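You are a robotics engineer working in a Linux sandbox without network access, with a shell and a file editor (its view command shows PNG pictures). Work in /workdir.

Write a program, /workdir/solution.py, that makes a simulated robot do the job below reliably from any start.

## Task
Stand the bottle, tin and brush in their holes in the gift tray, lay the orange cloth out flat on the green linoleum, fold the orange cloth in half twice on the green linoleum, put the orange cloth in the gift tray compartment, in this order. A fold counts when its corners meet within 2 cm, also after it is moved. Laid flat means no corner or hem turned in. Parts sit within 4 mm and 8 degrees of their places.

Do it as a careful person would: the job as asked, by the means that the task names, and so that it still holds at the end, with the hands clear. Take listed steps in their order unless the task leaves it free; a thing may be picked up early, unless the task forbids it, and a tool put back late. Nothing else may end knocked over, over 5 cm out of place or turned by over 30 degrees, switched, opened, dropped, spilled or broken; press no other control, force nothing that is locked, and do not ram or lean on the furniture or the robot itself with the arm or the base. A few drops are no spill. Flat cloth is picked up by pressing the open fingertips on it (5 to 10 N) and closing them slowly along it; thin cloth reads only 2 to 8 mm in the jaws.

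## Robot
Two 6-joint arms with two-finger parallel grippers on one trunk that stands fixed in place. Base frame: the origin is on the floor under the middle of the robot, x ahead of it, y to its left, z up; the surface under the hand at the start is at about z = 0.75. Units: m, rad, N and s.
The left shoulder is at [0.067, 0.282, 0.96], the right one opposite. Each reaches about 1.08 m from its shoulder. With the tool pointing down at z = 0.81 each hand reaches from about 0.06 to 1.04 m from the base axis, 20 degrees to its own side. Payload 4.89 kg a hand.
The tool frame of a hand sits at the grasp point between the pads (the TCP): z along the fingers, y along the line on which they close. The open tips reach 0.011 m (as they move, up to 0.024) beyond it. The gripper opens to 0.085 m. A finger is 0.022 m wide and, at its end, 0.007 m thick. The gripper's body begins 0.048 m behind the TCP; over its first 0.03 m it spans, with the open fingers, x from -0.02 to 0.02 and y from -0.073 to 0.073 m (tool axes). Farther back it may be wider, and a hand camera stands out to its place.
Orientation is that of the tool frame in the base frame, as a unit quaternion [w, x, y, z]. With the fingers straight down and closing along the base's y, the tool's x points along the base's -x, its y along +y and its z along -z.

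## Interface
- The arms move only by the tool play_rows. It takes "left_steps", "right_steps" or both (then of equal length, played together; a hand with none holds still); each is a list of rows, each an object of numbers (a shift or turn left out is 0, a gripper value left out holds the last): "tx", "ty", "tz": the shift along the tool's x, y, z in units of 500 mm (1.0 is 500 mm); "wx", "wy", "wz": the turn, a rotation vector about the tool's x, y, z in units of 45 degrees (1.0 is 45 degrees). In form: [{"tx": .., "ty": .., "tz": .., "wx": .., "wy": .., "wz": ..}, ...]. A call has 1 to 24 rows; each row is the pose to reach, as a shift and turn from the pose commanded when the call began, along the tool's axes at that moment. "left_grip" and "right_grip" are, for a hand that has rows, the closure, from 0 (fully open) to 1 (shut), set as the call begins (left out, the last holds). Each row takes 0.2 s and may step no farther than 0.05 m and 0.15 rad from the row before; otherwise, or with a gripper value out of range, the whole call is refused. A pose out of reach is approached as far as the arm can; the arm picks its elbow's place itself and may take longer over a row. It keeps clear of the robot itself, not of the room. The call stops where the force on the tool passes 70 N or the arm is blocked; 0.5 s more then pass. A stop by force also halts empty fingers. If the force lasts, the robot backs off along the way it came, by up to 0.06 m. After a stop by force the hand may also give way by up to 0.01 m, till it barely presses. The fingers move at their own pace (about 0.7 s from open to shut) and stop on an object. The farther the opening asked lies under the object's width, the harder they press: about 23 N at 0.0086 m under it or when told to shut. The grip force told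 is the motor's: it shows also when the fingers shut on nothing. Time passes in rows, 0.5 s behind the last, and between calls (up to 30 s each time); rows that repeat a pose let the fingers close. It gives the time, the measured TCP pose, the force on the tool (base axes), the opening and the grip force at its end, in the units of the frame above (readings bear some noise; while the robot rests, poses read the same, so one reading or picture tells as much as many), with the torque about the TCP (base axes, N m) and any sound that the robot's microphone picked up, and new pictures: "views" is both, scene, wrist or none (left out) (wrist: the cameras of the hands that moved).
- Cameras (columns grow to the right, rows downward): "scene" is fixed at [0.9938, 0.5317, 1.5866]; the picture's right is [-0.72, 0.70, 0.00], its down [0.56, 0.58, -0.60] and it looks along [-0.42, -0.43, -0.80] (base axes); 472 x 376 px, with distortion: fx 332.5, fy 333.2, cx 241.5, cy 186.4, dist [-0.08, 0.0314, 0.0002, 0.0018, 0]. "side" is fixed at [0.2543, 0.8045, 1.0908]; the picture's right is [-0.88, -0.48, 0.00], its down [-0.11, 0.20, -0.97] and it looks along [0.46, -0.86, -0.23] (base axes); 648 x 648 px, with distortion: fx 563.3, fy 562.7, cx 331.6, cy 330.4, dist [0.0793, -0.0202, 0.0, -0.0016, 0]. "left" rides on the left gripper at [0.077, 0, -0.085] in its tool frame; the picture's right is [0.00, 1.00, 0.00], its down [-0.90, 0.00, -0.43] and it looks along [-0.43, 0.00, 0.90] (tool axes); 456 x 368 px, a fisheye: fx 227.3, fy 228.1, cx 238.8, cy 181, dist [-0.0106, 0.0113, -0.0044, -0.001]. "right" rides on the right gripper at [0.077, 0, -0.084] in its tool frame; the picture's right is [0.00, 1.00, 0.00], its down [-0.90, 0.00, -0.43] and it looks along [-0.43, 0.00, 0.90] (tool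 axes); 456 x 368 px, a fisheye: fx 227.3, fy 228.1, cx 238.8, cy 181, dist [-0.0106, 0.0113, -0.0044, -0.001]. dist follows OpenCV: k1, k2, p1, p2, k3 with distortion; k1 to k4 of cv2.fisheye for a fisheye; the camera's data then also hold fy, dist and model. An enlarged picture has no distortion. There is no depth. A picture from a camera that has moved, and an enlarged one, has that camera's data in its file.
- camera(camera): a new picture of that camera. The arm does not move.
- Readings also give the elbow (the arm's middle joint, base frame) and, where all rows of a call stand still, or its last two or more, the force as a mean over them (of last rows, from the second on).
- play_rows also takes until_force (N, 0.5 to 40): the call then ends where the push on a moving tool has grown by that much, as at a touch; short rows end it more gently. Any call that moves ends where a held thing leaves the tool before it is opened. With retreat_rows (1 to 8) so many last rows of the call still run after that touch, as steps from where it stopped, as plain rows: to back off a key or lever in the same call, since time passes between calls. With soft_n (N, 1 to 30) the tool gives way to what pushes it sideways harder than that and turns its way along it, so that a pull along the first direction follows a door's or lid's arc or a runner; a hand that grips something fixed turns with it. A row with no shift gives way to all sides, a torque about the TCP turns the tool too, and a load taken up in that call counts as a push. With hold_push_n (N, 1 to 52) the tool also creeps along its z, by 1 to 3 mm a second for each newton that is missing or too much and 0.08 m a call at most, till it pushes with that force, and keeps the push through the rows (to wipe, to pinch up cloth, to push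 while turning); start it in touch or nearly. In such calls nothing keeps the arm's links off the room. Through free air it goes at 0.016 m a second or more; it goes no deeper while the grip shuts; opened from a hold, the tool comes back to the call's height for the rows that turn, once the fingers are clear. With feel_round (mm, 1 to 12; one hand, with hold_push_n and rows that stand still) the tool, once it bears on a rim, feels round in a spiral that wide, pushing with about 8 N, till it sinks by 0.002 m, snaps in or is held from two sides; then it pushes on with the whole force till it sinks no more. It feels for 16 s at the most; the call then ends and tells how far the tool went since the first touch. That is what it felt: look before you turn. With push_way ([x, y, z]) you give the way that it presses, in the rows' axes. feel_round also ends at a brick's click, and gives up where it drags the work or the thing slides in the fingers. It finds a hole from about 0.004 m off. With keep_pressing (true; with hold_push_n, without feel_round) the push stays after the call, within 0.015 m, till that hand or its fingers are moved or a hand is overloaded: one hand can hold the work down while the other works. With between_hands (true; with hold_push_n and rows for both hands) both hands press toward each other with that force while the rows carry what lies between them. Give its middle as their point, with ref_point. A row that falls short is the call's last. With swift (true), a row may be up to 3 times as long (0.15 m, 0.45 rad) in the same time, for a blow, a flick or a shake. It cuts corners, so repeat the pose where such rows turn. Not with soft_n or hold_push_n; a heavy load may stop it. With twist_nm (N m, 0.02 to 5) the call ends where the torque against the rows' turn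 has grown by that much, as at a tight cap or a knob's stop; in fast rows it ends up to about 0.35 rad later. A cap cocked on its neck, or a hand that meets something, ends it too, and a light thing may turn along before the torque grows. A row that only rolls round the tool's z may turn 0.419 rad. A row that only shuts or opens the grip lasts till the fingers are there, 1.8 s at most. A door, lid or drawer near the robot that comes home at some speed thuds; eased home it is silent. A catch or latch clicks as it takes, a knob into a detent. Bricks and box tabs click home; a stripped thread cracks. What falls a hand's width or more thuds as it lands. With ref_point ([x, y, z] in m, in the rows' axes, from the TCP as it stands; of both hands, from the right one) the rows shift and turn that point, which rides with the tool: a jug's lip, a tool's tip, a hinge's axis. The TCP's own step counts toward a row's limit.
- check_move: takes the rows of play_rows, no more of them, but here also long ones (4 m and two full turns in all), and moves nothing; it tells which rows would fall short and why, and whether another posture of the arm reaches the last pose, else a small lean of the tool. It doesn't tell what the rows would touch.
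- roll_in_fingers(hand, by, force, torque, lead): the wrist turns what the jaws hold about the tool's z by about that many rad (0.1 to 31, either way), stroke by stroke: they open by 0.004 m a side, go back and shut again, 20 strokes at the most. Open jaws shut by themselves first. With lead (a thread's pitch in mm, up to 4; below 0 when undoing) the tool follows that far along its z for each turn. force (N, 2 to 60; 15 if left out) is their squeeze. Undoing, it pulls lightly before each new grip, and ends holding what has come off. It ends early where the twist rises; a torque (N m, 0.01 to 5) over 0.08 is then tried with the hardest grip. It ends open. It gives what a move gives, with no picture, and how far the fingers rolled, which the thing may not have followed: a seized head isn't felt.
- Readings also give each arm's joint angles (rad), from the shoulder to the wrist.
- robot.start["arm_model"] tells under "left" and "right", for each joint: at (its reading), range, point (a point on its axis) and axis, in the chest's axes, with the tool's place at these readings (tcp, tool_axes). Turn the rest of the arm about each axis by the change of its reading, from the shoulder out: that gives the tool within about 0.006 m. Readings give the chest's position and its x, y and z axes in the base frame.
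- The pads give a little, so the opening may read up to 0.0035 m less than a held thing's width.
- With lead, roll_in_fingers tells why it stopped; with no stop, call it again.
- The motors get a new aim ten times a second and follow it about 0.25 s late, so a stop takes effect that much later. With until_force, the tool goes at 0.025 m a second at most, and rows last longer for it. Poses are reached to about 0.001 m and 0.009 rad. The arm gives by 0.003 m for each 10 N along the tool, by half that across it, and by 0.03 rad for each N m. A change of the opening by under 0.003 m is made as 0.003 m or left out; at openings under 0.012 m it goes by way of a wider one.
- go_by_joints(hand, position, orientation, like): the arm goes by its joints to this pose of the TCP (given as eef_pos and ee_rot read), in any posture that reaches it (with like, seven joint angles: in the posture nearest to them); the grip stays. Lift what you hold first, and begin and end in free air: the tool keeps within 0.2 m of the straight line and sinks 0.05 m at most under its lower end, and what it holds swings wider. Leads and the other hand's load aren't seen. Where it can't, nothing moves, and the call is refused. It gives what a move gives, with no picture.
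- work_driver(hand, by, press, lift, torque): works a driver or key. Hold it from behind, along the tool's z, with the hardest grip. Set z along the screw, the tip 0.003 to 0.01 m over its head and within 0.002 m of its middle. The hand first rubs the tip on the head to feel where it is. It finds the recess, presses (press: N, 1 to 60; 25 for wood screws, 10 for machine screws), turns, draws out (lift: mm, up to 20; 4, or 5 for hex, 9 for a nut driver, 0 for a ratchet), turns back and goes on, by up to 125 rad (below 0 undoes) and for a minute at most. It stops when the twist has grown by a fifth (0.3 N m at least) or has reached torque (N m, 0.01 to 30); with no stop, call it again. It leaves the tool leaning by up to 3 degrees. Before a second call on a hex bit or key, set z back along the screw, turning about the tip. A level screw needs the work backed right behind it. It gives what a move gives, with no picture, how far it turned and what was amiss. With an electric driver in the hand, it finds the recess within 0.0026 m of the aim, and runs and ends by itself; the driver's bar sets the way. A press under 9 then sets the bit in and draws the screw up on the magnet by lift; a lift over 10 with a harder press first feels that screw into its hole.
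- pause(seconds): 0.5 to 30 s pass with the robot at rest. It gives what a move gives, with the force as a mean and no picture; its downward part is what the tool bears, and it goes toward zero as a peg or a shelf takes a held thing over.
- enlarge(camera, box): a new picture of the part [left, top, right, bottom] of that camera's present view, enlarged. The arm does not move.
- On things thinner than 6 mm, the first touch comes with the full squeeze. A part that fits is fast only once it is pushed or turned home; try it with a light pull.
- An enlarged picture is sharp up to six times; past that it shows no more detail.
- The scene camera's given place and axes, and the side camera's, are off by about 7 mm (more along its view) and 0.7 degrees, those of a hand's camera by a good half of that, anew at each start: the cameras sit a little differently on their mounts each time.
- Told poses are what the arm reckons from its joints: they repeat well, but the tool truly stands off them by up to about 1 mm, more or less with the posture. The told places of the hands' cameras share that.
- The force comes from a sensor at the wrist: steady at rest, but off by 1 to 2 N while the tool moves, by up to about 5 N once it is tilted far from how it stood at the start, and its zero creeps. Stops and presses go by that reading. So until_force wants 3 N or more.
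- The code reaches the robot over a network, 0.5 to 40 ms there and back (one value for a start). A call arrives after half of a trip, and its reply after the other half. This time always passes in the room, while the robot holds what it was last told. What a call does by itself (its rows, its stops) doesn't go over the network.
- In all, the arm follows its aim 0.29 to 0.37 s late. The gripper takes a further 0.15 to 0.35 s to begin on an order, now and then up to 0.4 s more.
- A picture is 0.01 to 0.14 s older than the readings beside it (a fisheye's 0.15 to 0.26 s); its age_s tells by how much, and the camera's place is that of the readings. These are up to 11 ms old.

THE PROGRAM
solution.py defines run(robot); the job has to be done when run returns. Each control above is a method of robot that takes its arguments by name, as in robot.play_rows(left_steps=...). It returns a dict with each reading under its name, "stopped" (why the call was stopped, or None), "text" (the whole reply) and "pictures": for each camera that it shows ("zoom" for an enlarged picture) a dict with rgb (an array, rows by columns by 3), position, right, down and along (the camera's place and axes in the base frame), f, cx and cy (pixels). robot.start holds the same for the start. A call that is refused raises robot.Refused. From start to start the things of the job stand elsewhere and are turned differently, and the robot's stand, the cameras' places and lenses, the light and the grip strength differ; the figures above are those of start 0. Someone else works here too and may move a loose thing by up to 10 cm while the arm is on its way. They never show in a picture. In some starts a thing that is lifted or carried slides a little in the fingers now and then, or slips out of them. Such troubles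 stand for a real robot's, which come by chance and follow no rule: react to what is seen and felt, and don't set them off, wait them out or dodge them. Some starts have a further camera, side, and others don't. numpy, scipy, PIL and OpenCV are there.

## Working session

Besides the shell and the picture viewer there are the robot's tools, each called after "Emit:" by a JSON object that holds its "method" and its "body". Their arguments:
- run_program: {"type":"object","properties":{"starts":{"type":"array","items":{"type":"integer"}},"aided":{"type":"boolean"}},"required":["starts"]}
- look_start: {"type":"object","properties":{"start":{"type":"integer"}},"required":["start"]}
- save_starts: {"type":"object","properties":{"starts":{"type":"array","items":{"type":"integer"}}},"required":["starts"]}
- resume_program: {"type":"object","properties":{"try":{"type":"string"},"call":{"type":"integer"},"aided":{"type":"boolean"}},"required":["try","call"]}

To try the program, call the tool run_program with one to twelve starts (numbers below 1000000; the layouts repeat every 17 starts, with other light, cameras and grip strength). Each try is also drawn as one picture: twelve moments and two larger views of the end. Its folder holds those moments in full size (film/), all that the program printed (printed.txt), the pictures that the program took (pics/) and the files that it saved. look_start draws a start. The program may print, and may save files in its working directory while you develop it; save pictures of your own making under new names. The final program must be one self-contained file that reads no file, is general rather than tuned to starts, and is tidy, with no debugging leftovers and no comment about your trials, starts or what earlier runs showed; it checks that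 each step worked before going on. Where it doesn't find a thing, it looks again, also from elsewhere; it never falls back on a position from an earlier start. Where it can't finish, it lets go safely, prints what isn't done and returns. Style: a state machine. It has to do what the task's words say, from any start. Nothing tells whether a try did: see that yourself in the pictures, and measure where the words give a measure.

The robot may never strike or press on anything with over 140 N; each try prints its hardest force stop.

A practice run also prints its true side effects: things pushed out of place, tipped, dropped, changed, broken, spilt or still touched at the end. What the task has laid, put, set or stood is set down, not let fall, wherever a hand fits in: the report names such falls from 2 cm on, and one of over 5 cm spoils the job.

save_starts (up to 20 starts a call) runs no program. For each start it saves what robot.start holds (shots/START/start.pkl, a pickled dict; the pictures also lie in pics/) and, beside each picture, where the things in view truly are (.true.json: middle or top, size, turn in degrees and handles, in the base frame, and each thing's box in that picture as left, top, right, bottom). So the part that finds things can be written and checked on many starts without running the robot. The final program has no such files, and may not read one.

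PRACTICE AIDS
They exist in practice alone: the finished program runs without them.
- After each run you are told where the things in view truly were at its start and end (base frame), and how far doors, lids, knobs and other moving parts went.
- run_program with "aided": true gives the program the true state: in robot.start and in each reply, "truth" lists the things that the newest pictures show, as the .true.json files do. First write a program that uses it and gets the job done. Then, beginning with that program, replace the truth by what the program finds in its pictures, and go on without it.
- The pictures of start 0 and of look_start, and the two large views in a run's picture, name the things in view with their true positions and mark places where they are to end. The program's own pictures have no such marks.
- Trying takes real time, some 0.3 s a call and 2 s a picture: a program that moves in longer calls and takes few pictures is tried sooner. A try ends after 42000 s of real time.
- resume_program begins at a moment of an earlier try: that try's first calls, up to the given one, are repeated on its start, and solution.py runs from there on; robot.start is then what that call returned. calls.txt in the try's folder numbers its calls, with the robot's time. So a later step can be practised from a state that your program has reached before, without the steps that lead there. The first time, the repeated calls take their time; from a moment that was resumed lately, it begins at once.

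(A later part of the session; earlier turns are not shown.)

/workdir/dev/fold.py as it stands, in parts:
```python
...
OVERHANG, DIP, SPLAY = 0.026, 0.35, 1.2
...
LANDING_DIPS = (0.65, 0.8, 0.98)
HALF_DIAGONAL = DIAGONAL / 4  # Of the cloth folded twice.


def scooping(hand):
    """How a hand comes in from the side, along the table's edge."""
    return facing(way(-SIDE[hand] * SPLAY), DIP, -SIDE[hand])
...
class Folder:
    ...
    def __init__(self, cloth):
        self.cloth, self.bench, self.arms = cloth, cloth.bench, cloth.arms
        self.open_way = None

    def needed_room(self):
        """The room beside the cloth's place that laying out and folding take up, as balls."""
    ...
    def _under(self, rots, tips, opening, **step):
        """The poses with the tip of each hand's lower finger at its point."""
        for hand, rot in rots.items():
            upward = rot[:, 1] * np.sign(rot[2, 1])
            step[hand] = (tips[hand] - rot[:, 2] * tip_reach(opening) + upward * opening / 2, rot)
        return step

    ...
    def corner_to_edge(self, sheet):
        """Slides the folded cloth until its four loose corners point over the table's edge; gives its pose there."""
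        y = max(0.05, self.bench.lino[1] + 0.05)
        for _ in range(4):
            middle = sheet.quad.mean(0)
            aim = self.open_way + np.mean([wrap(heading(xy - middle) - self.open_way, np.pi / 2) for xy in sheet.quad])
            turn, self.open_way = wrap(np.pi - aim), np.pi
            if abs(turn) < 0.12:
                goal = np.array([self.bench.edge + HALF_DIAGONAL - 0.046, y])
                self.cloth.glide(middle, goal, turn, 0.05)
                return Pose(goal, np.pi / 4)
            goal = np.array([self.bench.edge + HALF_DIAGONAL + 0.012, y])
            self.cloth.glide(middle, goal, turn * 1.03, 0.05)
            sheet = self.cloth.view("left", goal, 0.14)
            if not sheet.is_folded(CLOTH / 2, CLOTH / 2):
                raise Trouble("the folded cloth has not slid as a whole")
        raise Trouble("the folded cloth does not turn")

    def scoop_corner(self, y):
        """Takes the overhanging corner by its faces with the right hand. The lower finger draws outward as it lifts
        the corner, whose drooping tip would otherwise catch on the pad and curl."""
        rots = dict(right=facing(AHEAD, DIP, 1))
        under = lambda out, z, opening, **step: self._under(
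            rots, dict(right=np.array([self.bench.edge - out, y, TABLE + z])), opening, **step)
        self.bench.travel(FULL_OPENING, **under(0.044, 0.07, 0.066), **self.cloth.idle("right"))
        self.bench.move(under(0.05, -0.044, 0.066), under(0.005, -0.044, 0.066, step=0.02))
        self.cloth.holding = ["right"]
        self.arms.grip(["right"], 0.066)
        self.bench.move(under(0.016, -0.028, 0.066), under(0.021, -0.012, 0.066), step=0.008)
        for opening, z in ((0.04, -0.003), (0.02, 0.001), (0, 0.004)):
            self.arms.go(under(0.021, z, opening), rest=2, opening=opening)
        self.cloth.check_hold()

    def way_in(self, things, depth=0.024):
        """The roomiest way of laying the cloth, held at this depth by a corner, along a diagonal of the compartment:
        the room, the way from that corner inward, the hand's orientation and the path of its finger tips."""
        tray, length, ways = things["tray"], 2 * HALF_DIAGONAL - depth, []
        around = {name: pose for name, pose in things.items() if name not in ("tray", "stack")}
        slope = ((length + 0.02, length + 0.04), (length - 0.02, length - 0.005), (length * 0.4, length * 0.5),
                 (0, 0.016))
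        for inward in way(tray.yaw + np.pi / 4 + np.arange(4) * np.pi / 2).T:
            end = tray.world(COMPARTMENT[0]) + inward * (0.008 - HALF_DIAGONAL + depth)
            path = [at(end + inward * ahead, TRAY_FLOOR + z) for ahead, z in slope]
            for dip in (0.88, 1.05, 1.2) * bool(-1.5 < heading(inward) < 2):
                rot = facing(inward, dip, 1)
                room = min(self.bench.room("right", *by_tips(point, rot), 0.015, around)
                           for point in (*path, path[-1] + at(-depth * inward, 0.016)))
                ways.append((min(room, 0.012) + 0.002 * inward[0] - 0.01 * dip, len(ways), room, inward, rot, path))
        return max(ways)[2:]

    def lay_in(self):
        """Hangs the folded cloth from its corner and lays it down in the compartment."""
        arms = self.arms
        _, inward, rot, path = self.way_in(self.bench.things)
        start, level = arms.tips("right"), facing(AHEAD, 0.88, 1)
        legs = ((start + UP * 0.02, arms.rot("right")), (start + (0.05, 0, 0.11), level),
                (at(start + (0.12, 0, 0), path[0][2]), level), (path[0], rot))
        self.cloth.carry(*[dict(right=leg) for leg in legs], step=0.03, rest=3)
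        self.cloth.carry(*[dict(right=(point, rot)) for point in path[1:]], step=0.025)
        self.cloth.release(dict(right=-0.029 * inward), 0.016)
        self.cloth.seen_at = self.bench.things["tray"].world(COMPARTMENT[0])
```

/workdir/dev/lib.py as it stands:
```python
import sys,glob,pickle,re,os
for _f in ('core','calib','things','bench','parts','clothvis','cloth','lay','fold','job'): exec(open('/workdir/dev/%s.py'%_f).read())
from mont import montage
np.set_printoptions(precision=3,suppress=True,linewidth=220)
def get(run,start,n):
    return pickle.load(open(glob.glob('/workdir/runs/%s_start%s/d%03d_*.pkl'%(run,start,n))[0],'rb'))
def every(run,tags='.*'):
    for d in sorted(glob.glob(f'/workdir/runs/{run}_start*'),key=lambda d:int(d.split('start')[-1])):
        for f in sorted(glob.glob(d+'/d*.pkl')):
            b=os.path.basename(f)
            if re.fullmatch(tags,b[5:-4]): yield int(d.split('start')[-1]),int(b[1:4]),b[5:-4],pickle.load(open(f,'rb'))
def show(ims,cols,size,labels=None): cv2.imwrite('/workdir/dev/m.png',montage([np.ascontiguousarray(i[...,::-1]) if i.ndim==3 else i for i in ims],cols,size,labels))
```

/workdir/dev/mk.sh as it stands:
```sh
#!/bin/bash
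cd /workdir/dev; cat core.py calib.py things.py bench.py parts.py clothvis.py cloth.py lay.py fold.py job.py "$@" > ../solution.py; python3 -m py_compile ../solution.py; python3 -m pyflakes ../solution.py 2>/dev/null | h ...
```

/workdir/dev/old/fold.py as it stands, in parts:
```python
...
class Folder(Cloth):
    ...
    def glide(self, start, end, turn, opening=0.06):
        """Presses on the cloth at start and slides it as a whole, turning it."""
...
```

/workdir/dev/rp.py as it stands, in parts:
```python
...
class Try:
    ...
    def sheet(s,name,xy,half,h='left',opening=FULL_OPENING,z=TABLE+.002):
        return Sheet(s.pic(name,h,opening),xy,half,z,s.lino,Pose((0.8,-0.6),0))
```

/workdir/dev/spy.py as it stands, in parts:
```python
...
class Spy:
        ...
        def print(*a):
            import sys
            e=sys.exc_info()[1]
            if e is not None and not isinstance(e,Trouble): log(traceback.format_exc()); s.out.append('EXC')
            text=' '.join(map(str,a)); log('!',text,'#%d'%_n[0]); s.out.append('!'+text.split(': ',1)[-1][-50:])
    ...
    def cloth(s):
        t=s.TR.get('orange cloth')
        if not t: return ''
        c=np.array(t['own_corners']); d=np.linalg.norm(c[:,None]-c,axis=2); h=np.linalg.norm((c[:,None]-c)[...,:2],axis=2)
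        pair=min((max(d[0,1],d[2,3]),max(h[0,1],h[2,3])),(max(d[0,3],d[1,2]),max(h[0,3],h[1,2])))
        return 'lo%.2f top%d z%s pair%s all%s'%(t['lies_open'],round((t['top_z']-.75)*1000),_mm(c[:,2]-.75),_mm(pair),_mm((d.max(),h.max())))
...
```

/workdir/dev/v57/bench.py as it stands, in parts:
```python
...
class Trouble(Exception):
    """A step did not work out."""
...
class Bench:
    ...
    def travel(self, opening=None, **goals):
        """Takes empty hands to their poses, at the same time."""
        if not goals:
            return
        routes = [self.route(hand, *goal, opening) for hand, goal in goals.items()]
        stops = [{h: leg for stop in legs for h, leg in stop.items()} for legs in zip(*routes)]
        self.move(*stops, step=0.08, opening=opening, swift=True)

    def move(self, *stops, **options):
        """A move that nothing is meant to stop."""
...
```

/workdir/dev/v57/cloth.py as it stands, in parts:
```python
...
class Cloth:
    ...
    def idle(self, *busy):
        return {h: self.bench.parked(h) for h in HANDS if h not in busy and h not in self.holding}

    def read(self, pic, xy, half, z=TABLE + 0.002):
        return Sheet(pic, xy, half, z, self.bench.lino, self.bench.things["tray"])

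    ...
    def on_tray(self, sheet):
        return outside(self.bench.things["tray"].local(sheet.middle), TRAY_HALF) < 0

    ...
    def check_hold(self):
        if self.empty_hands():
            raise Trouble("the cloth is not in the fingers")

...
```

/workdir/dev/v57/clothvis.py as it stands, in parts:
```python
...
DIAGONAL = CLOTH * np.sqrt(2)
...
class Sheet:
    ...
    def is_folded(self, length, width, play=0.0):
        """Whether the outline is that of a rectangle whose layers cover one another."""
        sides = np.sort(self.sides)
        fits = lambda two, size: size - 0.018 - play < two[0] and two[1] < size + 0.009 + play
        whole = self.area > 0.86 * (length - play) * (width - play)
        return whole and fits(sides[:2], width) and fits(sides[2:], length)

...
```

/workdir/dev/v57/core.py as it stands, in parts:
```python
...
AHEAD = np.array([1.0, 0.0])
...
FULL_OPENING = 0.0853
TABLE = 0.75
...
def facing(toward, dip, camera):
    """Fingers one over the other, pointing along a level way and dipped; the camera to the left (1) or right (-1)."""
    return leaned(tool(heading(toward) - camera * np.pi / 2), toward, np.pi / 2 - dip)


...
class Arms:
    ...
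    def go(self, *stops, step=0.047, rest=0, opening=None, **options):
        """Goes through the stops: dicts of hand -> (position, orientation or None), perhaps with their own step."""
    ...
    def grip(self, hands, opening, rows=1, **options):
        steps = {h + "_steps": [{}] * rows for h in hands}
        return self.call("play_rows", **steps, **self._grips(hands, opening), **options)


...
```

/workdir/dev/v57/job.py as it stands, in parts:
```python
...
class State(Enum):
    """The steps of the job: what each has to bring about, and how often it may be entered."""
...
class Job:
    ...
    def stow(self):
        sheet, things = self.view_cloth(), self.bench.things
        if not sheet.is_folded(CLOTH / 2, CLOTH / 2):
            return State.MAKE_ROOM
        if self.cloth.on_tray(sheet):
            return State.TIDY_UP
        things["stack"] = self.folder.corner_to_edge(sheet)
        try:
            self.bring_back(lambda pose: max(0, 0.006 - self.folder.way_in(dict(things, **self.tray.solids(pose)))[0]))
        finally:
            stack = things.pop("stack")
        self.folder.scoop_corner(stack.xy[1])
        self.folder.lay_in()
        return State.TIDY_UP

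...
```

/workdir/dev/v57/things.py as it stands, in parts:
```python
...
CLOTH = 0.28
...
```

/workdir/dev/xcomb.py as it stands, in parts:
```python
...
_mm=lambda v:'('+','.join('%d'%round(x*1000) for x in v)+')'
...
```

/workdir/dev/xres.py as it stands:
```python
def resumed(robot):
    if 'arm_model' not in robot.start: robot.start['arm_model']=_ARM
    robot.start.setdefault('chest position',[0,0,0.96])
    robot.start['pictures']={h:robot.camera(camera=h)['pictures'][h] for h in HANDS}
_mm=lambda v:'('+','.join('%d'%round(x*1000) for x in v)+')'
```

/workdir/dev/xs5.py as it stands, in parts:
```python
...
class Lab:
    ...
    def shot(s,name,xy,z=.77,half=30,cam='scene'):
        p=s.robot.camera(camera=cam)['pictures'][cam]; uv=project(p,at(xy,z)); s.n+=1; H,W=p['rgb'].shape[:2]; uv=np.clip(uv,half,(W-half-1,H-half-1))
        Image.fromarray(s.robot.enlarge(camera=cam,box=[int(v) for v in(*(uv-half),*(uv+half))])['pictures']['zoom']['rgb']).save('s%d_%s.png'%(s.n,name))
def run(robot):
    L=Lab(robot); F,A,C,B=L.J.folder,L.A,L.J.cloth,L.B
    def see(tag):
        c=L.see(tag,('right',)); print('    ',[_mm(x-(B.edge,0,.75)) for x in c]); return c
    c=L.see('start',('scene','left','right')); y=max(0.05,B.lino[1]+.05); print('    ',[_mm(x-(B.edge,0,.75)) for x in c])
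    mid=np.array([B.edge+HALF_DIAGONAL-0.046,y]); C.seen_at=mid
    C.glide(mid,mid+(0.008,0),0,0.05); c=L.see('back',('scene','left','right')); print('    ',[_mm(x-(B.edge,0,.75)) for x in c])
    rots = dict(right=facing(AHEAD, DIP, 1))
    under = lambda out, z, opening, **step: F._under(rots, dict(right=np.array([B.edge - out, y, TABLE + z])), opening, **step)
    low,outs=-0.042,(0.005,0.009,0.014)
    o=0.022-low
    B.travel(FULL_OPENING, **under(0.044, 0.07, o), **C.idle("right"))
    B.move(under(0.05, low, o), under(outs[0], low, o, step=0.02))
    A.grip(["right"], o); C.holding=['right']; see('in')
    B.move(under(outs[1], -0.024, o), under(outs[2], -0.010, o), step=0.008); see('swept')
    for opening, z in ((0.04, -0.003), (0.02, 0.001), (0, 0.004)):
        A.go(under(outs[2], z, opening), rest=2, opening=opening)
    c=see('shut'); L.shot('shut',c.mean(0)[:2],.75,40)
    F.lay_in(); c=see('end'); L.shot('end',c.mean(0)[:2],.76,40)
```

View /workdir/dev/m.png

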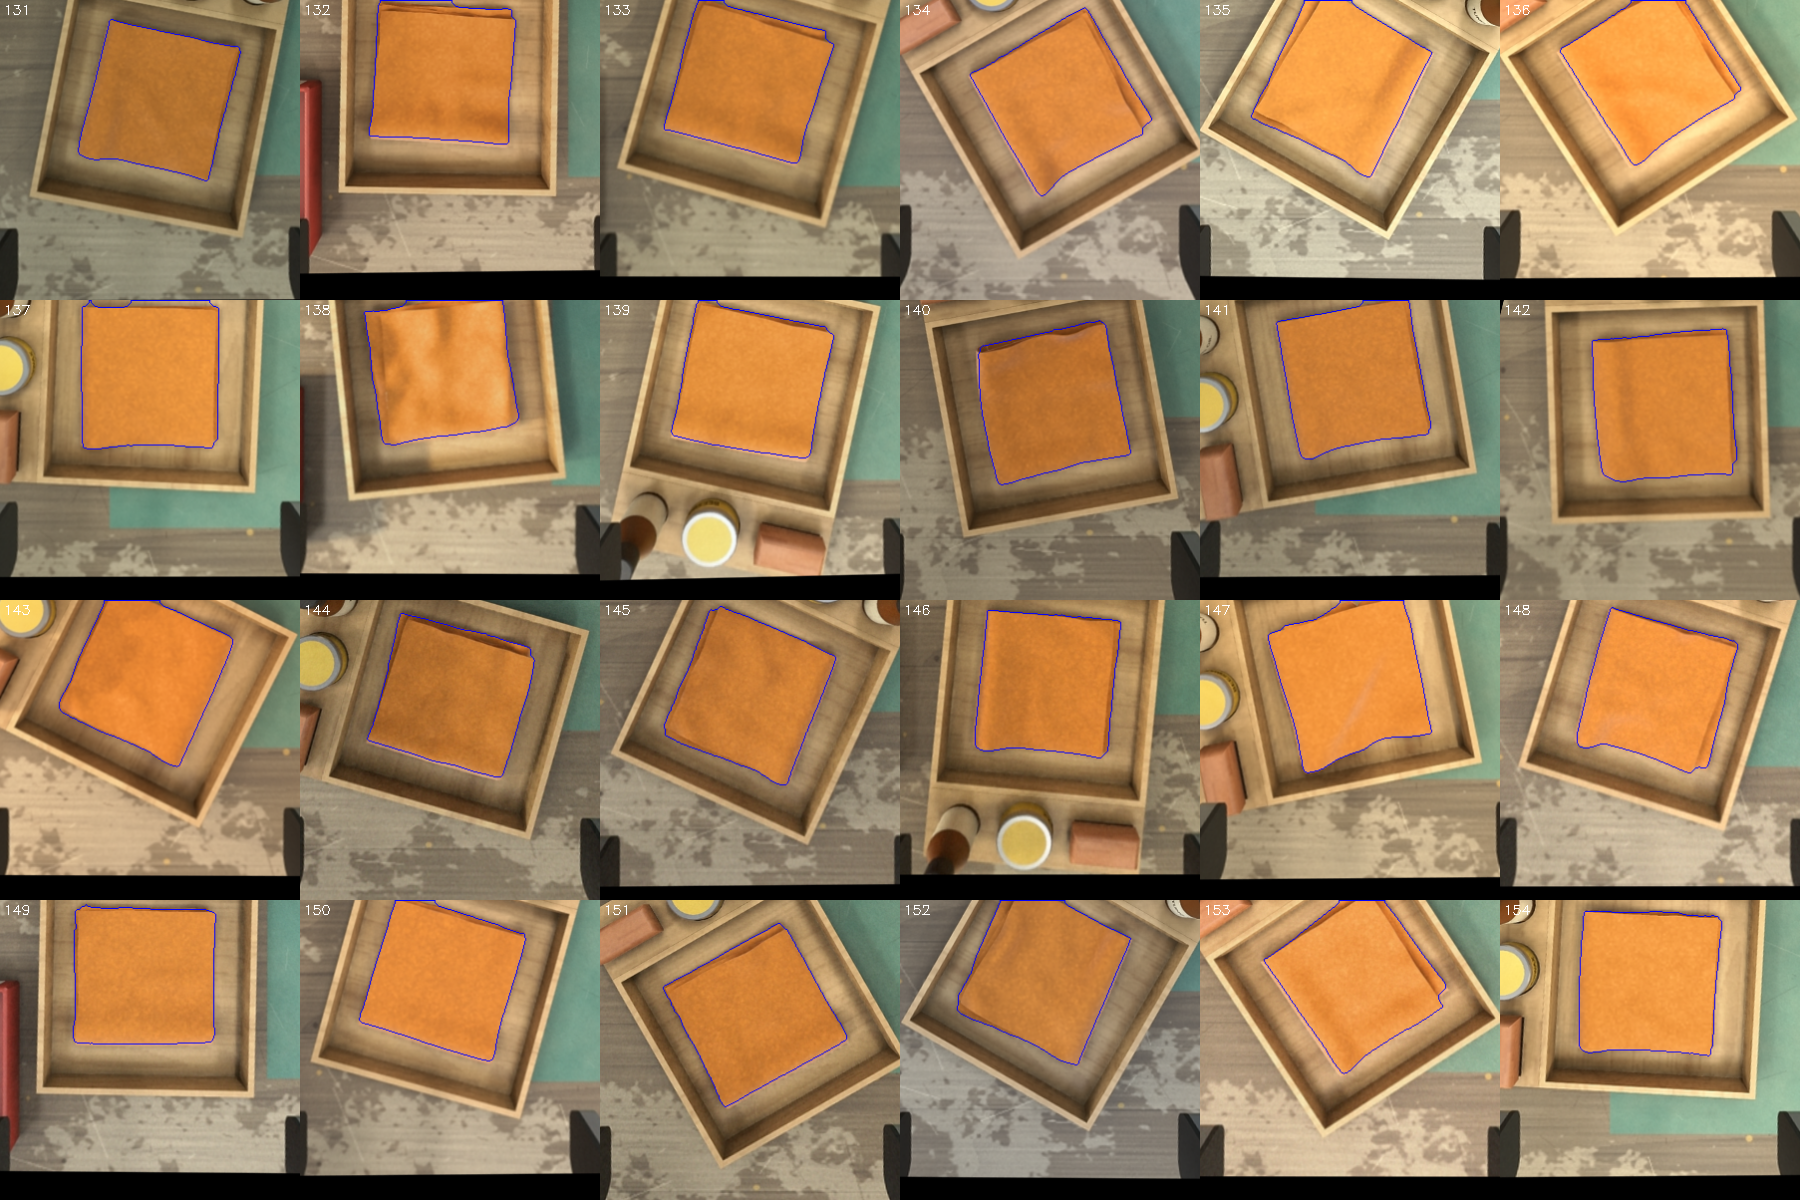

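```bash
cd /workdir/dev; python3 - <<'E'
s=open('fold.py').read()
s=s.replace('''HALF_DIAGONAL = DIAGONAL / 4  # Of the cloth folded twice.
''','''HALF_DIAGONAL = DIAGONAL / 4  # Of the cloth folded twice.
CORNER_OVERHANG = 0.039
HOLD_DEPTHS = (0.024, 0.032)
FOUR_LAYERS = 0.0036  # The jaws read more than this on four layers of the cloth, and less on three.
''')
s=s.replace("HALF_DIAGONAL - 0.046, y])","HALF_DIAGONAL - CORNER_OVERHANG, y])")
a=s.index("    def scoop_corner"); b=s.index("    def way_in")
s=s[:a]+'''    def _holds_all_layers(self):
        return self.arms.opening("right") > FOUR_LAYERS

    def scoop_corner(self, y):
        """Takes the overhanging corner by its faces with the right hand, deeper if a layer is missed; gives the depth.

        The lower finger draws outward as it lifts the corner, whose drooping tip would otherwise catch and curl.
        """
        rots = dict(right=facing(AHEAD, DIP, 1))
        under = lambda out, z, opening=0.064, **step: self._under(
            rots, dict(right=np.array([self.bench.edge - out, y, TABLE + z])), opening, **step)
        self.bench.travel(FULL_OPENING, **under(0.044, 0.07), **self.cloth.idle("right"))
        for depth in HOLD_DEPTHS:
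            out = CORNER_OVERHANG - depth
            self.arms.grip(["right"], FULL_OPENING)
            self.bench.move(under(0.05, -0.042), under(0.005, -0.042, step=0.02))
            self.cloth.holding = ["right"]
            self.arms.grip(["right"], 0.064)
            self.bench.move(under((0.005 + out) / 2, -0.024), under(out, -0.01), step=0.008)
            for opening, z in ((0.04, -0.003), (0.02, 0.001), (0, 0.004)):
                self.arms.go(under(out, z, opening), rest=2, opening=opening)
            if self._holds_all_layers():
                break
        self.cloth.check_hold()
        return depth

'''+s[b:]
s=s.replace("def way_in(self, things, depth=0.024):","def way_in(self, things, depth=HOLD_DEPTHS[0]):")
s=s.replace('''    def lay_in(self):
        """Hangs the folded cloth from its corner and lays it down in the compartment."""
        arms = self.arms
        _, inward, rot, path = self.way_in(self.bench.things)
''','''    def lay_in(self, depth):
        """Hangs the folded cloth from its corner, held at this depth, and lays it down in the compartment."""
        arms, whole, self.open_way = self.arms, self._holds_all_layers(), None
        _, inward, rot, path = self.way_in(self.bench.things, depth)
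''')
s=s.replace('''step=0.03, rest=3)
''','''step=0.03, rest=3)
        if whole and not self._holds_all_layers():
            raise Trouble("a layer of the cloth has slipped from the fingers")
''')
s=s.replace("dict(right=-0.029 * inward)","dict(right=-(depth + 0.005) * inward)")
s=s.replace('''        self.open_way = None

    def needed_room''','''        self.open_way = None  # The way in which the loose corners of the folded cloth point, while that is known.

    def needed_room''')
open('fold.py','w').write(s)
s=open('job.py').read()
s=s.replace('''        if not sheet.is_folded(CLOTH / 2, CLOTH / 2):
            return State.MAKE_ROOM
        if self.cloth.on_tray(sheet):
            return State.TIDY_UP
''','''        folded = sheet.is_folded(CLOTH / 2, CLOTH / 2)
        if folded and self.cloth.on_tray(sheet):
            return State.TIDY_UP
        if not folded or self.folder.open_way is None:
            return State.MAKE_ROOM
''')
s=s.replace('''        self.folder.scoop_corner(stack.xy[1])
        self.folder.lay_in()
''','''        self.folder.lay_in(self.folder.scoop_corner(stack.xy[1]))
''')
open('job.py','w').write(s)
s=open('xs4.py').read()
head=s[:s.index('def run(robot):')]
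open('xs5.py','w').write(head+'''def run(robot):
    global FOUR_LAYERS
    L=Lab(robot); F,A,C,B=L.J.folder,L.A,L.J.cloth,L.B
    def see(tag):
        c=L.see(tag,('right',)); print('    ',[_mm(x-(B.edge,0,.75)) for x in c]); return c
    c=L.see('start',('scene','left','right')); y=max(0.05,B.lino[1]+.05)
    mid=np.array([B.edge+HALF_DIAGONAL-0.046,y]); C.seen_at=mid
    C.glide(mid,mid+(0.007,0),0,0.05); c=L.see('back',('scene','left','right')); print('    ',[_mm(x-(B.edge,0,.75)) for x in c])
    old=F._holds_all_layers; n=[0]
    def check():
        n[0]+=1; r=old(); print('check',r,'%.2f'%(A.opening('right')*1e3)); see('check'); return r and n[0]>1
    F._holds_all_layers=check
    d=F.scoop_corner(y); print(d); F.lay_in(d); c=see('end'); L.shot('end',c.mean(0)[:2],.76,40)
''')
E
diff v57/fold.py fold.py; diff v57/job.py job.py; awk 'length>120' fold.py job.py; grep -n "def grip" -A14 core.py; cat ../runs/057_start154/printed.txt; grep -rhoE "shut z.* w[0-9.]+" ../runs/0[45]*/printed.txt | tail -20
```

```text
9a10,12
> CORNER_OVERHANG = 0.039
> HOLD_DEPTHS = (0.024, 0.032)
> FOUR_LAYERS = 0.0036  # The jaws read more than this on four layers of the cloth, and less on three.
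40c43
<         self.open_way = None
---
>         self.open_way = None  # The way in which the loose corners of the folded cloth point, while that is known.
150c153
<                 goal = np.array([self.bench.edge + HALF_DIAGONAL - 0.046, y])
---
>                 goal = np.array([self.bench.edge + HALF_DIAGONAL - CORNER_OVERHANG, y])
159a163,165
>     def _holds_all_layers(self):
>         return self.arms.opening("right") > FOUR_LAYERS
> 
161,162c167,170
<         """Takes the overhanging corner by its faces with the right hand. The lower finger draws outward as it lifts
<         the corner, whose drooping tip would otherwise catch on the pad and curl."""
---
>         """Takes the overhanging corner by its faces with the right hand, deeper if a layer is missed; gives the depth.
> 
>         The lower finger draws outward as it lifts the corner, whose drooping tip would otherwise catch and curl.
>         """
164c172
<         under = lambda out, z, opening, **step: self._under(
---
>         under = lambda out, z, opening=0.064, **step: self._under(
166,172c174,185
<         self.bench.travel(FULL_OPENING, **under(0.044, 0.07, 0.066), **self.cloth.idle("right"))
<         self.bench.move(under(0.05, -0.044, 0.066), under(0.005, -0.044, 0.066, step=0.02))
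<         self.cloth.holding = ["right"]
<         self.arms.grip(["right"], 0.066)
<         self.bench.move(under(0.016, -0.028, 0.066), under(0.021, -0.012, 0.066), step=0.008)
<         for opening, z in ((0.04, -0.003), (0.02, 0.001), (0, 0.004)):
<             self.arms.go(under(0.021, z, opening), rest=2, opening=opening)
---
>         self.bench.travel(FULL_OPENING, **under(0.044, 0.07), **self.cloth.idle("right"))
>         for depth in HOLD_DEPTHS:
>             out = CORNER_OVERHANG - depth
>             self.arms.grip(["right"], FULL_OPENING)
>             self.bench.move(under(0.05, -0.042), under(0.005, -0.042, step=0.02))
>             self.cloth.holding = ["right"]
>             self.arms.grip(["right"], 0.064)
>             self.bench.move(under((0.005 + out) / 2, -0.024), under(out, -0.01), step=0.008)
>             for opening, z in ((0.04, -0.003), (0.02, 0.001), (0, 0.004)):
>                 self.arms.go(under(out, z, opening), rest=2, opening=opening)
>             if self._holds_all_layers():
>                 break
173a187
>         return depth
175c189
<     def way_in(self, things, depth=0.024):
---
>     def way_in(self, things, depth=HOLD_DEPTHS[0]):
192,195c206,209
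<     def lay_in(self):
<         """Hangs the folded cloth from its corner and lays it down in the compartment."""
<         arms = self.arms
<         _, inward, rot, path = self.way_in(self.bench.things)
---
>     def lay_in(self, depth):
>         """Hangs the folded cloth from its corner, held at this depth, and lays it down in the compartment."""
>         arms, whole, self.open_way = self.arms, self._holds_all_layers(), None
>         _, inward, rot, path = self.way_in(self.bench.things, depth)
199a214,215
>         if whole and not self._holds_all_layers():
>             raise Trouble("a layer of the cloth has slipped from the fingers")
201c217
<         self.cloth.release(dict(right=-0.029 * inward), 0.016)
---
>         self.cloth.release(dict(right=-(depth + 0.005) * inward), 0.016)
155,157c155,156
<         if not sheet.is_folded(CLOTH / 2, CLOTH / 2):
<             return State.MAKE_ROOM
<         if self.cloth.on_tray(sheet):
---
>         folded = sheet.is_folded(CLOTH / 2, CLOTH / 2)
>         if folded and self.cloth.on_tray(sheet):
158a158,159
>         if not folded or self.folder.open_way is None:
>             return State.MAKE_ROOM
164,165c165
<         self.folder.scoop_corner(stack.xy[1])
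<         self.folder.lay_in()
---
>         self.folder.lay_in(self.folder.scoop_corner(stack.xy[1]))
103:def gripper_boxes(opening):
104-    """One half of the gripper as boxes: spans along the tool's x, y and z."""
105-    w, tip = opening / 2, tip_reach(opening)
106-    return [((-0.011, 0.011), (w, w + 0.007), (tip - 0.04, tip)),
107-            ((-0.011, 0.011), (w, w + 0.015), (tip - 0.04, tip - 0.018)),
108-            ((-0.018, 0.018), (w, w + 0.030), (tip - 0.06, tip - 0.040)),
109-            ((-0.02, 0.02), (0, max(0.062, w + 0.031)), (-0.078, -0.048))]
110-
111-
112-def lattice(spans, spacing=0.01):
113-    axes = [np.linspace(low, high, int((high - low) / spacing) + 2) for low, high in spans]
114-    return np.stack(np.meshgrid(*axes), -1).reshape(-1, len(spans))
115-
116-
117-@lru_cache(maxsize=None)
118:def gripper_balls(opening):
119-    """The gripper and its camera as balls in the tool's axes: rows of x, y, z and radius."""
120-    half = np.vstack([lattice(box) for box in gripper_boxes(opening)])
121-    skin = np.c_[np.vstack([half, half * [1, -1, 1]]), np.zeros(2 * len(half))]
122-    shaft = [(0, 0, -z, 0.045) for z in np.arange(0.1, 0.26, 0.03)]
123-    return np.vstack([skin, (0.077, 0, -0.095, 0.028), (0.045, 0, -0.1, 0.025), shaft])
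124-
125-
126-def placed(balls, pos, rot):
127-    return np.c_[pos + balls[:, :3] @ rot.T, balls[:, 3]]
128-
129-
130-# ---------------------------------------------------------------- arms
131-
132-class Arms:
--
249:    def grip(self, hands, opening, rows=1, **options):
250-        steps = {h + "_steps": [{}] * rows for h in hands}
251-        return self.call("play_rows", **steps, **self._grips(hands, opening), **options)
252-
253-
254-# ---------------------------------------------------------------- pictures
255-
256-def project(pic, points):
257-    """The pixels at which points of the base frame appear in a picture."""
258-    d = np.asarray(points, float) - pic["position"]
259-    x, y, z = d @ pic["right"], d @ pic["down"], d @ pic["along"]
260-    k = pic.get("dist")
261-    if pic.get("model") == "fisheye":
262-        r = np.hypot(x, y) + 1e-12
263-        t = np.arctan2(r, z)
Trouble with laying the cloth out flat: the cloth is not to be seen.
Trouble with the second fold: the cloth is not in the picture.
shut z (13,8,11,10) all (8,8) w4.0
shut z (13,8,11,11) all (10,9) w4.0
shut z (13,8,11,11) all (8,8) w4.0
shut z (14,8,11,11) all (10,8) w4.0
shut z (15,7,12,13) all (18,16) w4.0
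```

```bash
cd /workdir/dev; cat t56.py; ls ../runs/057_start154/pics/*.png | xargs -n1 basename | tr '\n' ' '; cat lay.py
```

```text
import sys
from lib import *
# t56.py RUN START first last : montage of the pictures of a try
run,st,a,b=sys.argv[1:5]; fs=[f for f in sorted(glob.glob(f'/workdir/runs/{run}_start{st}/pics/*.png')) if int(a)<=int(os.path.basename(f).split('_')[0])<=int(b)]
show([cv2.imread(f)[...,::-1] for f in fs],5,320,[os.path.basename(f)[:-4] for f in fs])
000_left.png 000_right.png 000_scene.png 000_side.png 001_scene.png 002_left.png 003_right.png 005_left.png 006_zoom.png 007_right.png 008_zoom.png 010_left.png 012_zoom.png 013_right.png 014_zoom.png 016_left.png 017_zoom.png 018_right.png 019_zoom.png 022_zoom.png 024_right.png 026_zoom.png 029_right.png 034_right.png 041_right.png 043_zoom.png 045_right.png 048_zoom.png 050_right.png 055_right.png 061_right.png 064_zoom.png 066_right.png 068_zoom.png 071_right.png 076_right.png 082_right.png 084_zoom.png 086_right.png 089_right.png 100_right.png 102_zoom.png 113_zoom.png 142_zoom.png 151_zoom.png 153_zoom.png 156_zoom.png 158_zoom.png 169_zoom.png 171_zoom.png 174_zoom.png 176_zoom.png 186_zoom.png 188_zoom.png 190_zoom.png 193_zoom.png 195_zoom.png 197_zoom.png 199_zoom.png 202_zoom.png 204_zoom.png 206_zoom.png 208_zoom.png 210_zoom.png 227_zoom.png 236_zoom.png 244_left.png 245_right.png 252_zoom.png 254_zoom.png 256_zoom.png 264_zoom.png 266_zoom.png 273_zoom.png 281_left.png 282_right.png 288_zoom.png 291_zoom.png 293_zoom.png 301_zoom.png 309_right.png 312_right.png 320_right.png 336_right.png 338_zoom.png 340_right.png 343_zoom.png 345_right.png 347_zoom.png 349_right.png 351_zoom.png 

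# ---------------------------------------------------------------- laying the cloth out

DIAGONALS = ((3, 1), (2, 0))


class Spreader:
    """Opens the cloth by hanging it from two places on its edge. Each pinch leaves a crease, so a cloth that lies
    mostly open is mended by sliding and stroking."""

    def __init__(self, cloth):
        self.cloth, self.bench, self.arms = cloth, cloth.bench, cloth.arms
        self.spent, self.areas = [], []
        self.tried = Counter()
        self.relaid = self.quarters_due = 0
        self.cramped = None

    def _flat(self, sheet):
        """Whether the cloth is flat; what stretching does not draw out is put down to creases."""
        stretched = all(self.tried[ends] for ends in DIAGONALS)
        return sheet.is_flat(0.005 * stretched + 0.005 * self.tried["all"] + 0.002 * min(self.relaid, 2))

    def lies_flat(self, sheet):
        return self._flat(sheet) and outside(sheet.quad, (LINO, LINO), self.bench.lino).max() < -0.002

    def improve(self, sheet):
        """Makes one move that brings the cloth nearer to lying flat on the linoleum."""
        cloth, off, cramped, self.cramped = self.cloth, self.cloth.place - sheet.middle, self.cramped, None
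        if sheet.is_open():
            self.areas = []
        if self._flat(sheet):
            cloth.haul(sheet.middle, cloth.place, -sheet.skew)
        elif norm(off - (0, 0.02)) > 0.09:
            cloth.shove(sheet, off - (0, 0.03))
            self.spent = []
        elif cramped is not None:
            cloth.shove(sheet, 0.045 * unit(cloth.place - cramped))
        elif sheet.is_spread() and self._mend(sheet):
            return
        elif not sheet.is_open():
            self._open(sheet)
        else:
            self.relaid += 1
            quad, lost = sheet.quad, 1.4 * np.maximum(0, sheet.cuts - 0.008)
            self._lay_by_hem(*[quad[k] + unit(quad[3 - k] - quad[k]) * lost[k] for k in (2, 1)])

    def _mend(self, sheet):
        """Applies the remedy that suits the faults best; False if none is left and the cloth is still not flat."""
        quad, cuts, tried = sheet.quad, sheet.cuts, self.tried
        fault = lambda i, j: max(DIAGONAL - norm(quad[i] - quad[j]) - 0.016, cuts[i] - 0.008, cuts[j] - 0.008)
        due = [ends for ends in DIAGONALS if tried[ends] < (2 + tried["corner"] if fault(*ends) > 0 else 1)]
        worst = int(np.argmax(cuts))
        if not tried["comb"] and max(CLOTH - sheet.sides[[0, 2]].min(), cuts[[0, 3]].max()) > 0.022:
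            tried["comb"] += 1
            self._comb(quad)
        elif due and (norm(self.cloth.place - quad.mean(0)) > 0.04 or abs(sheet.skew) > 0.35) and tried["haul"] < 3:
            tried["haul"] += 1
            self.cloth.haul(quad.mean(0), self.cloth.place, -sheet.skew)
        elif due:
            ends = max(due, key=lambda ends: fault(*ends) - tried[ends])
            tried[ends] += 1
            self._stretch(quad[list(ends)], cuts[list(ends)])
        elif cuts[worst] > 0.008 and sheet.area > 0.75 * CLOTH ** 2 and tried["corner"] < 2:
            tried["corner"] += 1
            if worst in (1, 2):
                self.turn(sheet, 1 if worst == 2 else -1)
                quad = self.cloth.look().quad
            self._comb(quad)
        else:
            tried["all"] = 1
            return self._flat(sheet)
        return True

    def _open(self, sheet):
        """Takes a crumpled cloth by the two likeliest ends of a hem."""
        self.areas.append(sheet.area)
        fresh = lambda hold: all(norm(hold.xy - xy) > 0.035 for xy in self.spent)
        hems = [hem for hem in sheet.hems() if any(map(fresh, hem))]
        pair = hems[0] if hems else self._rough_pair(sheet)
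        stalled = len(self.areas) > 3 and max(self.areas[-3:]) < max(self.areas[:-3]) + 0.03 * CLOTH ** 2
        if stalled or not pair:
            self.areas = []
            return self._draw_out(min(sheet.holds(), key=lambda hold: hold.flaw + 3 * (not fresh(hold))))
        if hems:
            self._lay_by_hem(pair[0].xy, pair[1].xy, pair)
        else:
            self._lay_roughly(*pair)

    def _misses(self, hold):
        return sum(norm(hold.xy - xy) < 0.03 for xy in self.spent)

    def _rough_pair(self, sheet):
        """Two holds across the far side of a heap, with room for both hands."""
        holds, pairs = sheet.holds(), []
        doubt = lambda hold: 0.5 * hold.flaw - 20 * hold.xy[0] + 1.5 * self._misses(hold)
        for left in holds:
            for right in holds:
                span = left.xy - right.xy
                skew = abs(wrap(heading(span) - np.pi / 2))
                if 0.15 < norm(span) < CLOTH + 0.015 and skew < 0.9:
                    pairs.append((doubt(left) + doubt(right) + 3 * skew, len(pairs), left, right))
        return min(pairs)[2:] if pairs else None

    def _nip(self, holds, depth, margin, liked=0.0):
        """Nips the cloth, deeper where that came to nothing before."""
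        misses = max(map(self._misses, holds.values()))
        try:
            self.cloth.nip(holds, depth + 0.006 * min(misses, 2), margin, liked)
        except NoRoom as trouble:
            self.cramped = trouble.xy
            raise
        self.spent += [holds[h].xy for h in self.cloth.empty_hands() if h in holds]
        self.cloth.check_hold()

    def _draw_out(self, hold):
        """Hangs the cloth from one place and lays it down at full length."""
        hand = max(HANDS, key=lambda h: self.arms.spare_reach(h, at(hold.xy, TABLE + 0.05), tool()) + 0.05 * SIDE[h])
        self._nip({hand: hold}, 0.036, 0.014)
        tips, top = self.arms.tips(hand), at(self.cloth.place - (0.02, 0.05 * SIDE[hand]), TABLE + 0.38)
        self.cloth.carry({hand: (tips + (top - tips) * (0.2, 0.2, 0.5), self.arms.rot(hand))},
                         {hand: (top, leaned(tool(), (0.6, -SIDE[hand]), 0.6))}, step=0.045, rest=2)
        self.cloth.let_go()
        self.spent = [self.arms.tips(hand)[:2]]

    def _lay_roughly(self, left, right):
        """Takes two holds one after the other, the first hand leaning out of the second one's way."""
        self._nip(dict(left=left), 0.036, 0.014)
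        aside = leaned(self.arms.rot("left"), right.xy - left.xy, 0.7)
        self.cloth.carry(dict(left=(self.arms.tips("left") + UP * 0.006, aside)))
        self._nip(dict(right=right), 0.036, 0.016)
        self._drape({h: leaned(tool(), (0, -SIDE[h]), 0.5) for h in HANDS}, 0.12, self.cloth.place[1] + 0.025)

    def _lay_by_hem(self, left, right, corners=None):
        """Takes the hem between two corners by its ends, square to it."""
        holds = {}
        for hand, xy, other, corner in zip(HANDS, (left, right), (right, left), corners or (None, None)):
            along = max(corner.hems, key=lambda u: u @ (other - xy)) if corner else unit(other - xy)
            inward = across(along) * np.sign(across(along) @ (corner.inward if corner else self.cloth.seen_at - xy))
            holds[hand] = Hold(xy + along * 0.013, inward, 0)
        self._nip(holds, 0.03, 0.009, -np.pi / 2)
        turn = wrap(np.pi / 2 - heading(left - right))
        rots = {h: tool(np.pi / 2 * np.sign(yaw_of(self.arms.rot(h)) + turn)) for h in HANDS}
        self._drape(rots, 0.05, self.cloth.place[1])

    def _drape(self, rots, slack, y):
        """Hangs the cloth from both hands, draws its top taut and lays it down toward the robot."""
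        arms, cloth, length = self.arms, self.cloth, CLOTH - 0.025
        rots = {h: leaned(rot, AHEAD, 0.75) for h, rot in rots.items()}
        abreast = lambda x, z, span: {h: (np.array([x, y + SIDE[h] * span / 2, z]), rots[h]) for h in HANDS}
        far, near, top = cloth.place[0] + CLOTH / 2 + 0.035, cloth.place[0] - CLOTH / 2 + 0.025, TABLE + length + 0.025
        span = norm((arms.tips("left") - arms.tips("right"))[:2]) - 0.01
        while any(arms.spare_reach(h, *by_tips(*leg)) < 0.006
                  for width in (span, CLOTH) for h, leg in abreast(far, top, width).items()):
            far -= 0.005
        hang = abreast(far, top, span)
        rise = {h: (arms.tips(h) + (hang[h][0] - arms.tips(h)) * (0.1, 0.1, 0.3), arms.rot(h)) for h in HANDS}
        cloth.carry(rise, hang, rest=2)
        arms.go(dict(left=(arms.pos("left") + (0, slack, 0), None)), step=0.0035, until_force=3)
        cloth.check_hold()
        span, far = norm(arms.tips("left") - arms.tips("right")) - 0.005, far - 0.01
        slope = [(far + (near - far) * t - 0.025 * np.sin(np.pi * t), TABLE + length + (0.015 - length) * t)
                 for t in np.linspace(0, 1, 14)]
        cloth.carry(*[abreast(x, z, span) for x, z in slope], step=0.045)
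        self.spent = [arms.tips(h)[:2] + (-0.02, 0.015 * SIDE[h]) for h in HANDS]
        cloth.release(dict.fromkeys(HANDS, -0.037 * AHEAD))
        cloth.seen_at, self.tried, self.quarters_due = cloth.place, Counter(), 2

    def turn(self, sheet, quarters):
        """Turns the cloth by quarter turns, a little to the left of its place, where its corners have room."""
        start = sheet.quad.mean(0)
        for _ in range(abs(quarters)):
            self.cloth.haul(start, self.cloth.place + (0.03, 0.05), (quarters * np.pi / 2 - sheet.skew) / abs(quarters))
            start = self.cloth.seen_at
            self.quarters_due = int((self.quarters_due - np.sign(quarters) + 1) % 4 - 1)

    def _comb(self, quad):
        """Slides the near side out over the table's edge, where what is turned in falls open, and draws it back."""
        middle, inward = quad.mean(0), across(unit(quad[2] - quad[1]))
        near, far = min((quad[[0, 3]] - middle) @ inward), (middle - quad[1]) @ inward
        brink = np.array([self.bench.edge + max(0.025, near - 0.075), self.cloth.place[1]])
        self.cloth.glide(middle, self.cloth.place + AHEAD * (CLOTH / 2 - far), -heading(-inward), via=brink)
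        self.cloth.seen_at = self.cloth.place

    def _stretch(self, ends, cuts):
        """Draws the cloth out between two opposite corners, one under each hand, stroking a turned-in one open."""
        arms, corners, rots = self.arms, dict(zip(HANDS, ends)), {}
        pull, inward = np.clip((DIAGONAL - norm(ends[0] - ends[1])) / 2 + 0.003, 0.006, 0.045), unit(ends[1] - ends[0])
        spot = lambda hand, depth, z: at(corners[hand] + SIDE[hand] * inward * depth, TABLE + z)
        for hand in HANDS:
            choices = [tool(wrap(heading(inward) - np.pi / 2, np.pi), pitch) for pitch in (0, 0.1, 0.2, 0.3, 0.4)]
            farthest = spot(hand, 0.012 - pull, 0.06)
            rots[hand] = max(choices, key=lambda rot: min(0.008, arms.spare_reach(hand, *by_tips(farthest, rot))))

        def tips(hands, depth, z, **step):
            return dict({h: by_tips(spot(h, depth, z + 0.011 * abs(rots[h][2, 0])), rots[h]) for h in hands}, **step)

        self.bench.travel(0.008, **tips(HANDS, 0.05, 0.06))
        for cut, hand in sorted(zip(cuts, HANDS)):
            depth, z = (0.059, 0.004) if cut > 0.007 else (0.04, 0.016)
            self.bench.move(tips([hand], depth, z + 0.016), tips([hand], depth, z, step=0.008),
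                            tips([hand], 0.019, 0.004, step=0.011), rest=1)
            self.cloth.press([hand], 5)
        apart = {h: (arms.pos(h) - at(SIDE[h] * inward * pull, 0), None) for h in HANDS}
        arms.go(apart, step=0.004, rest=1, hold_push_n=5)
        arms.go(tips(HANDS, 0.012 - pull, 0.013), rest=2, opening=0.025)
        self.bench.lift_off(HANDS, 0.05)
```

```bash
cd /workdir/dev; export PYTHONPATH=$PYTHONPATH:/workdir/dev:/workdir; python3 t56.py 057 154 142 293 && echo ok; ./mk.sh xres.py xarm.py xs5.py
```

```text
ok
```

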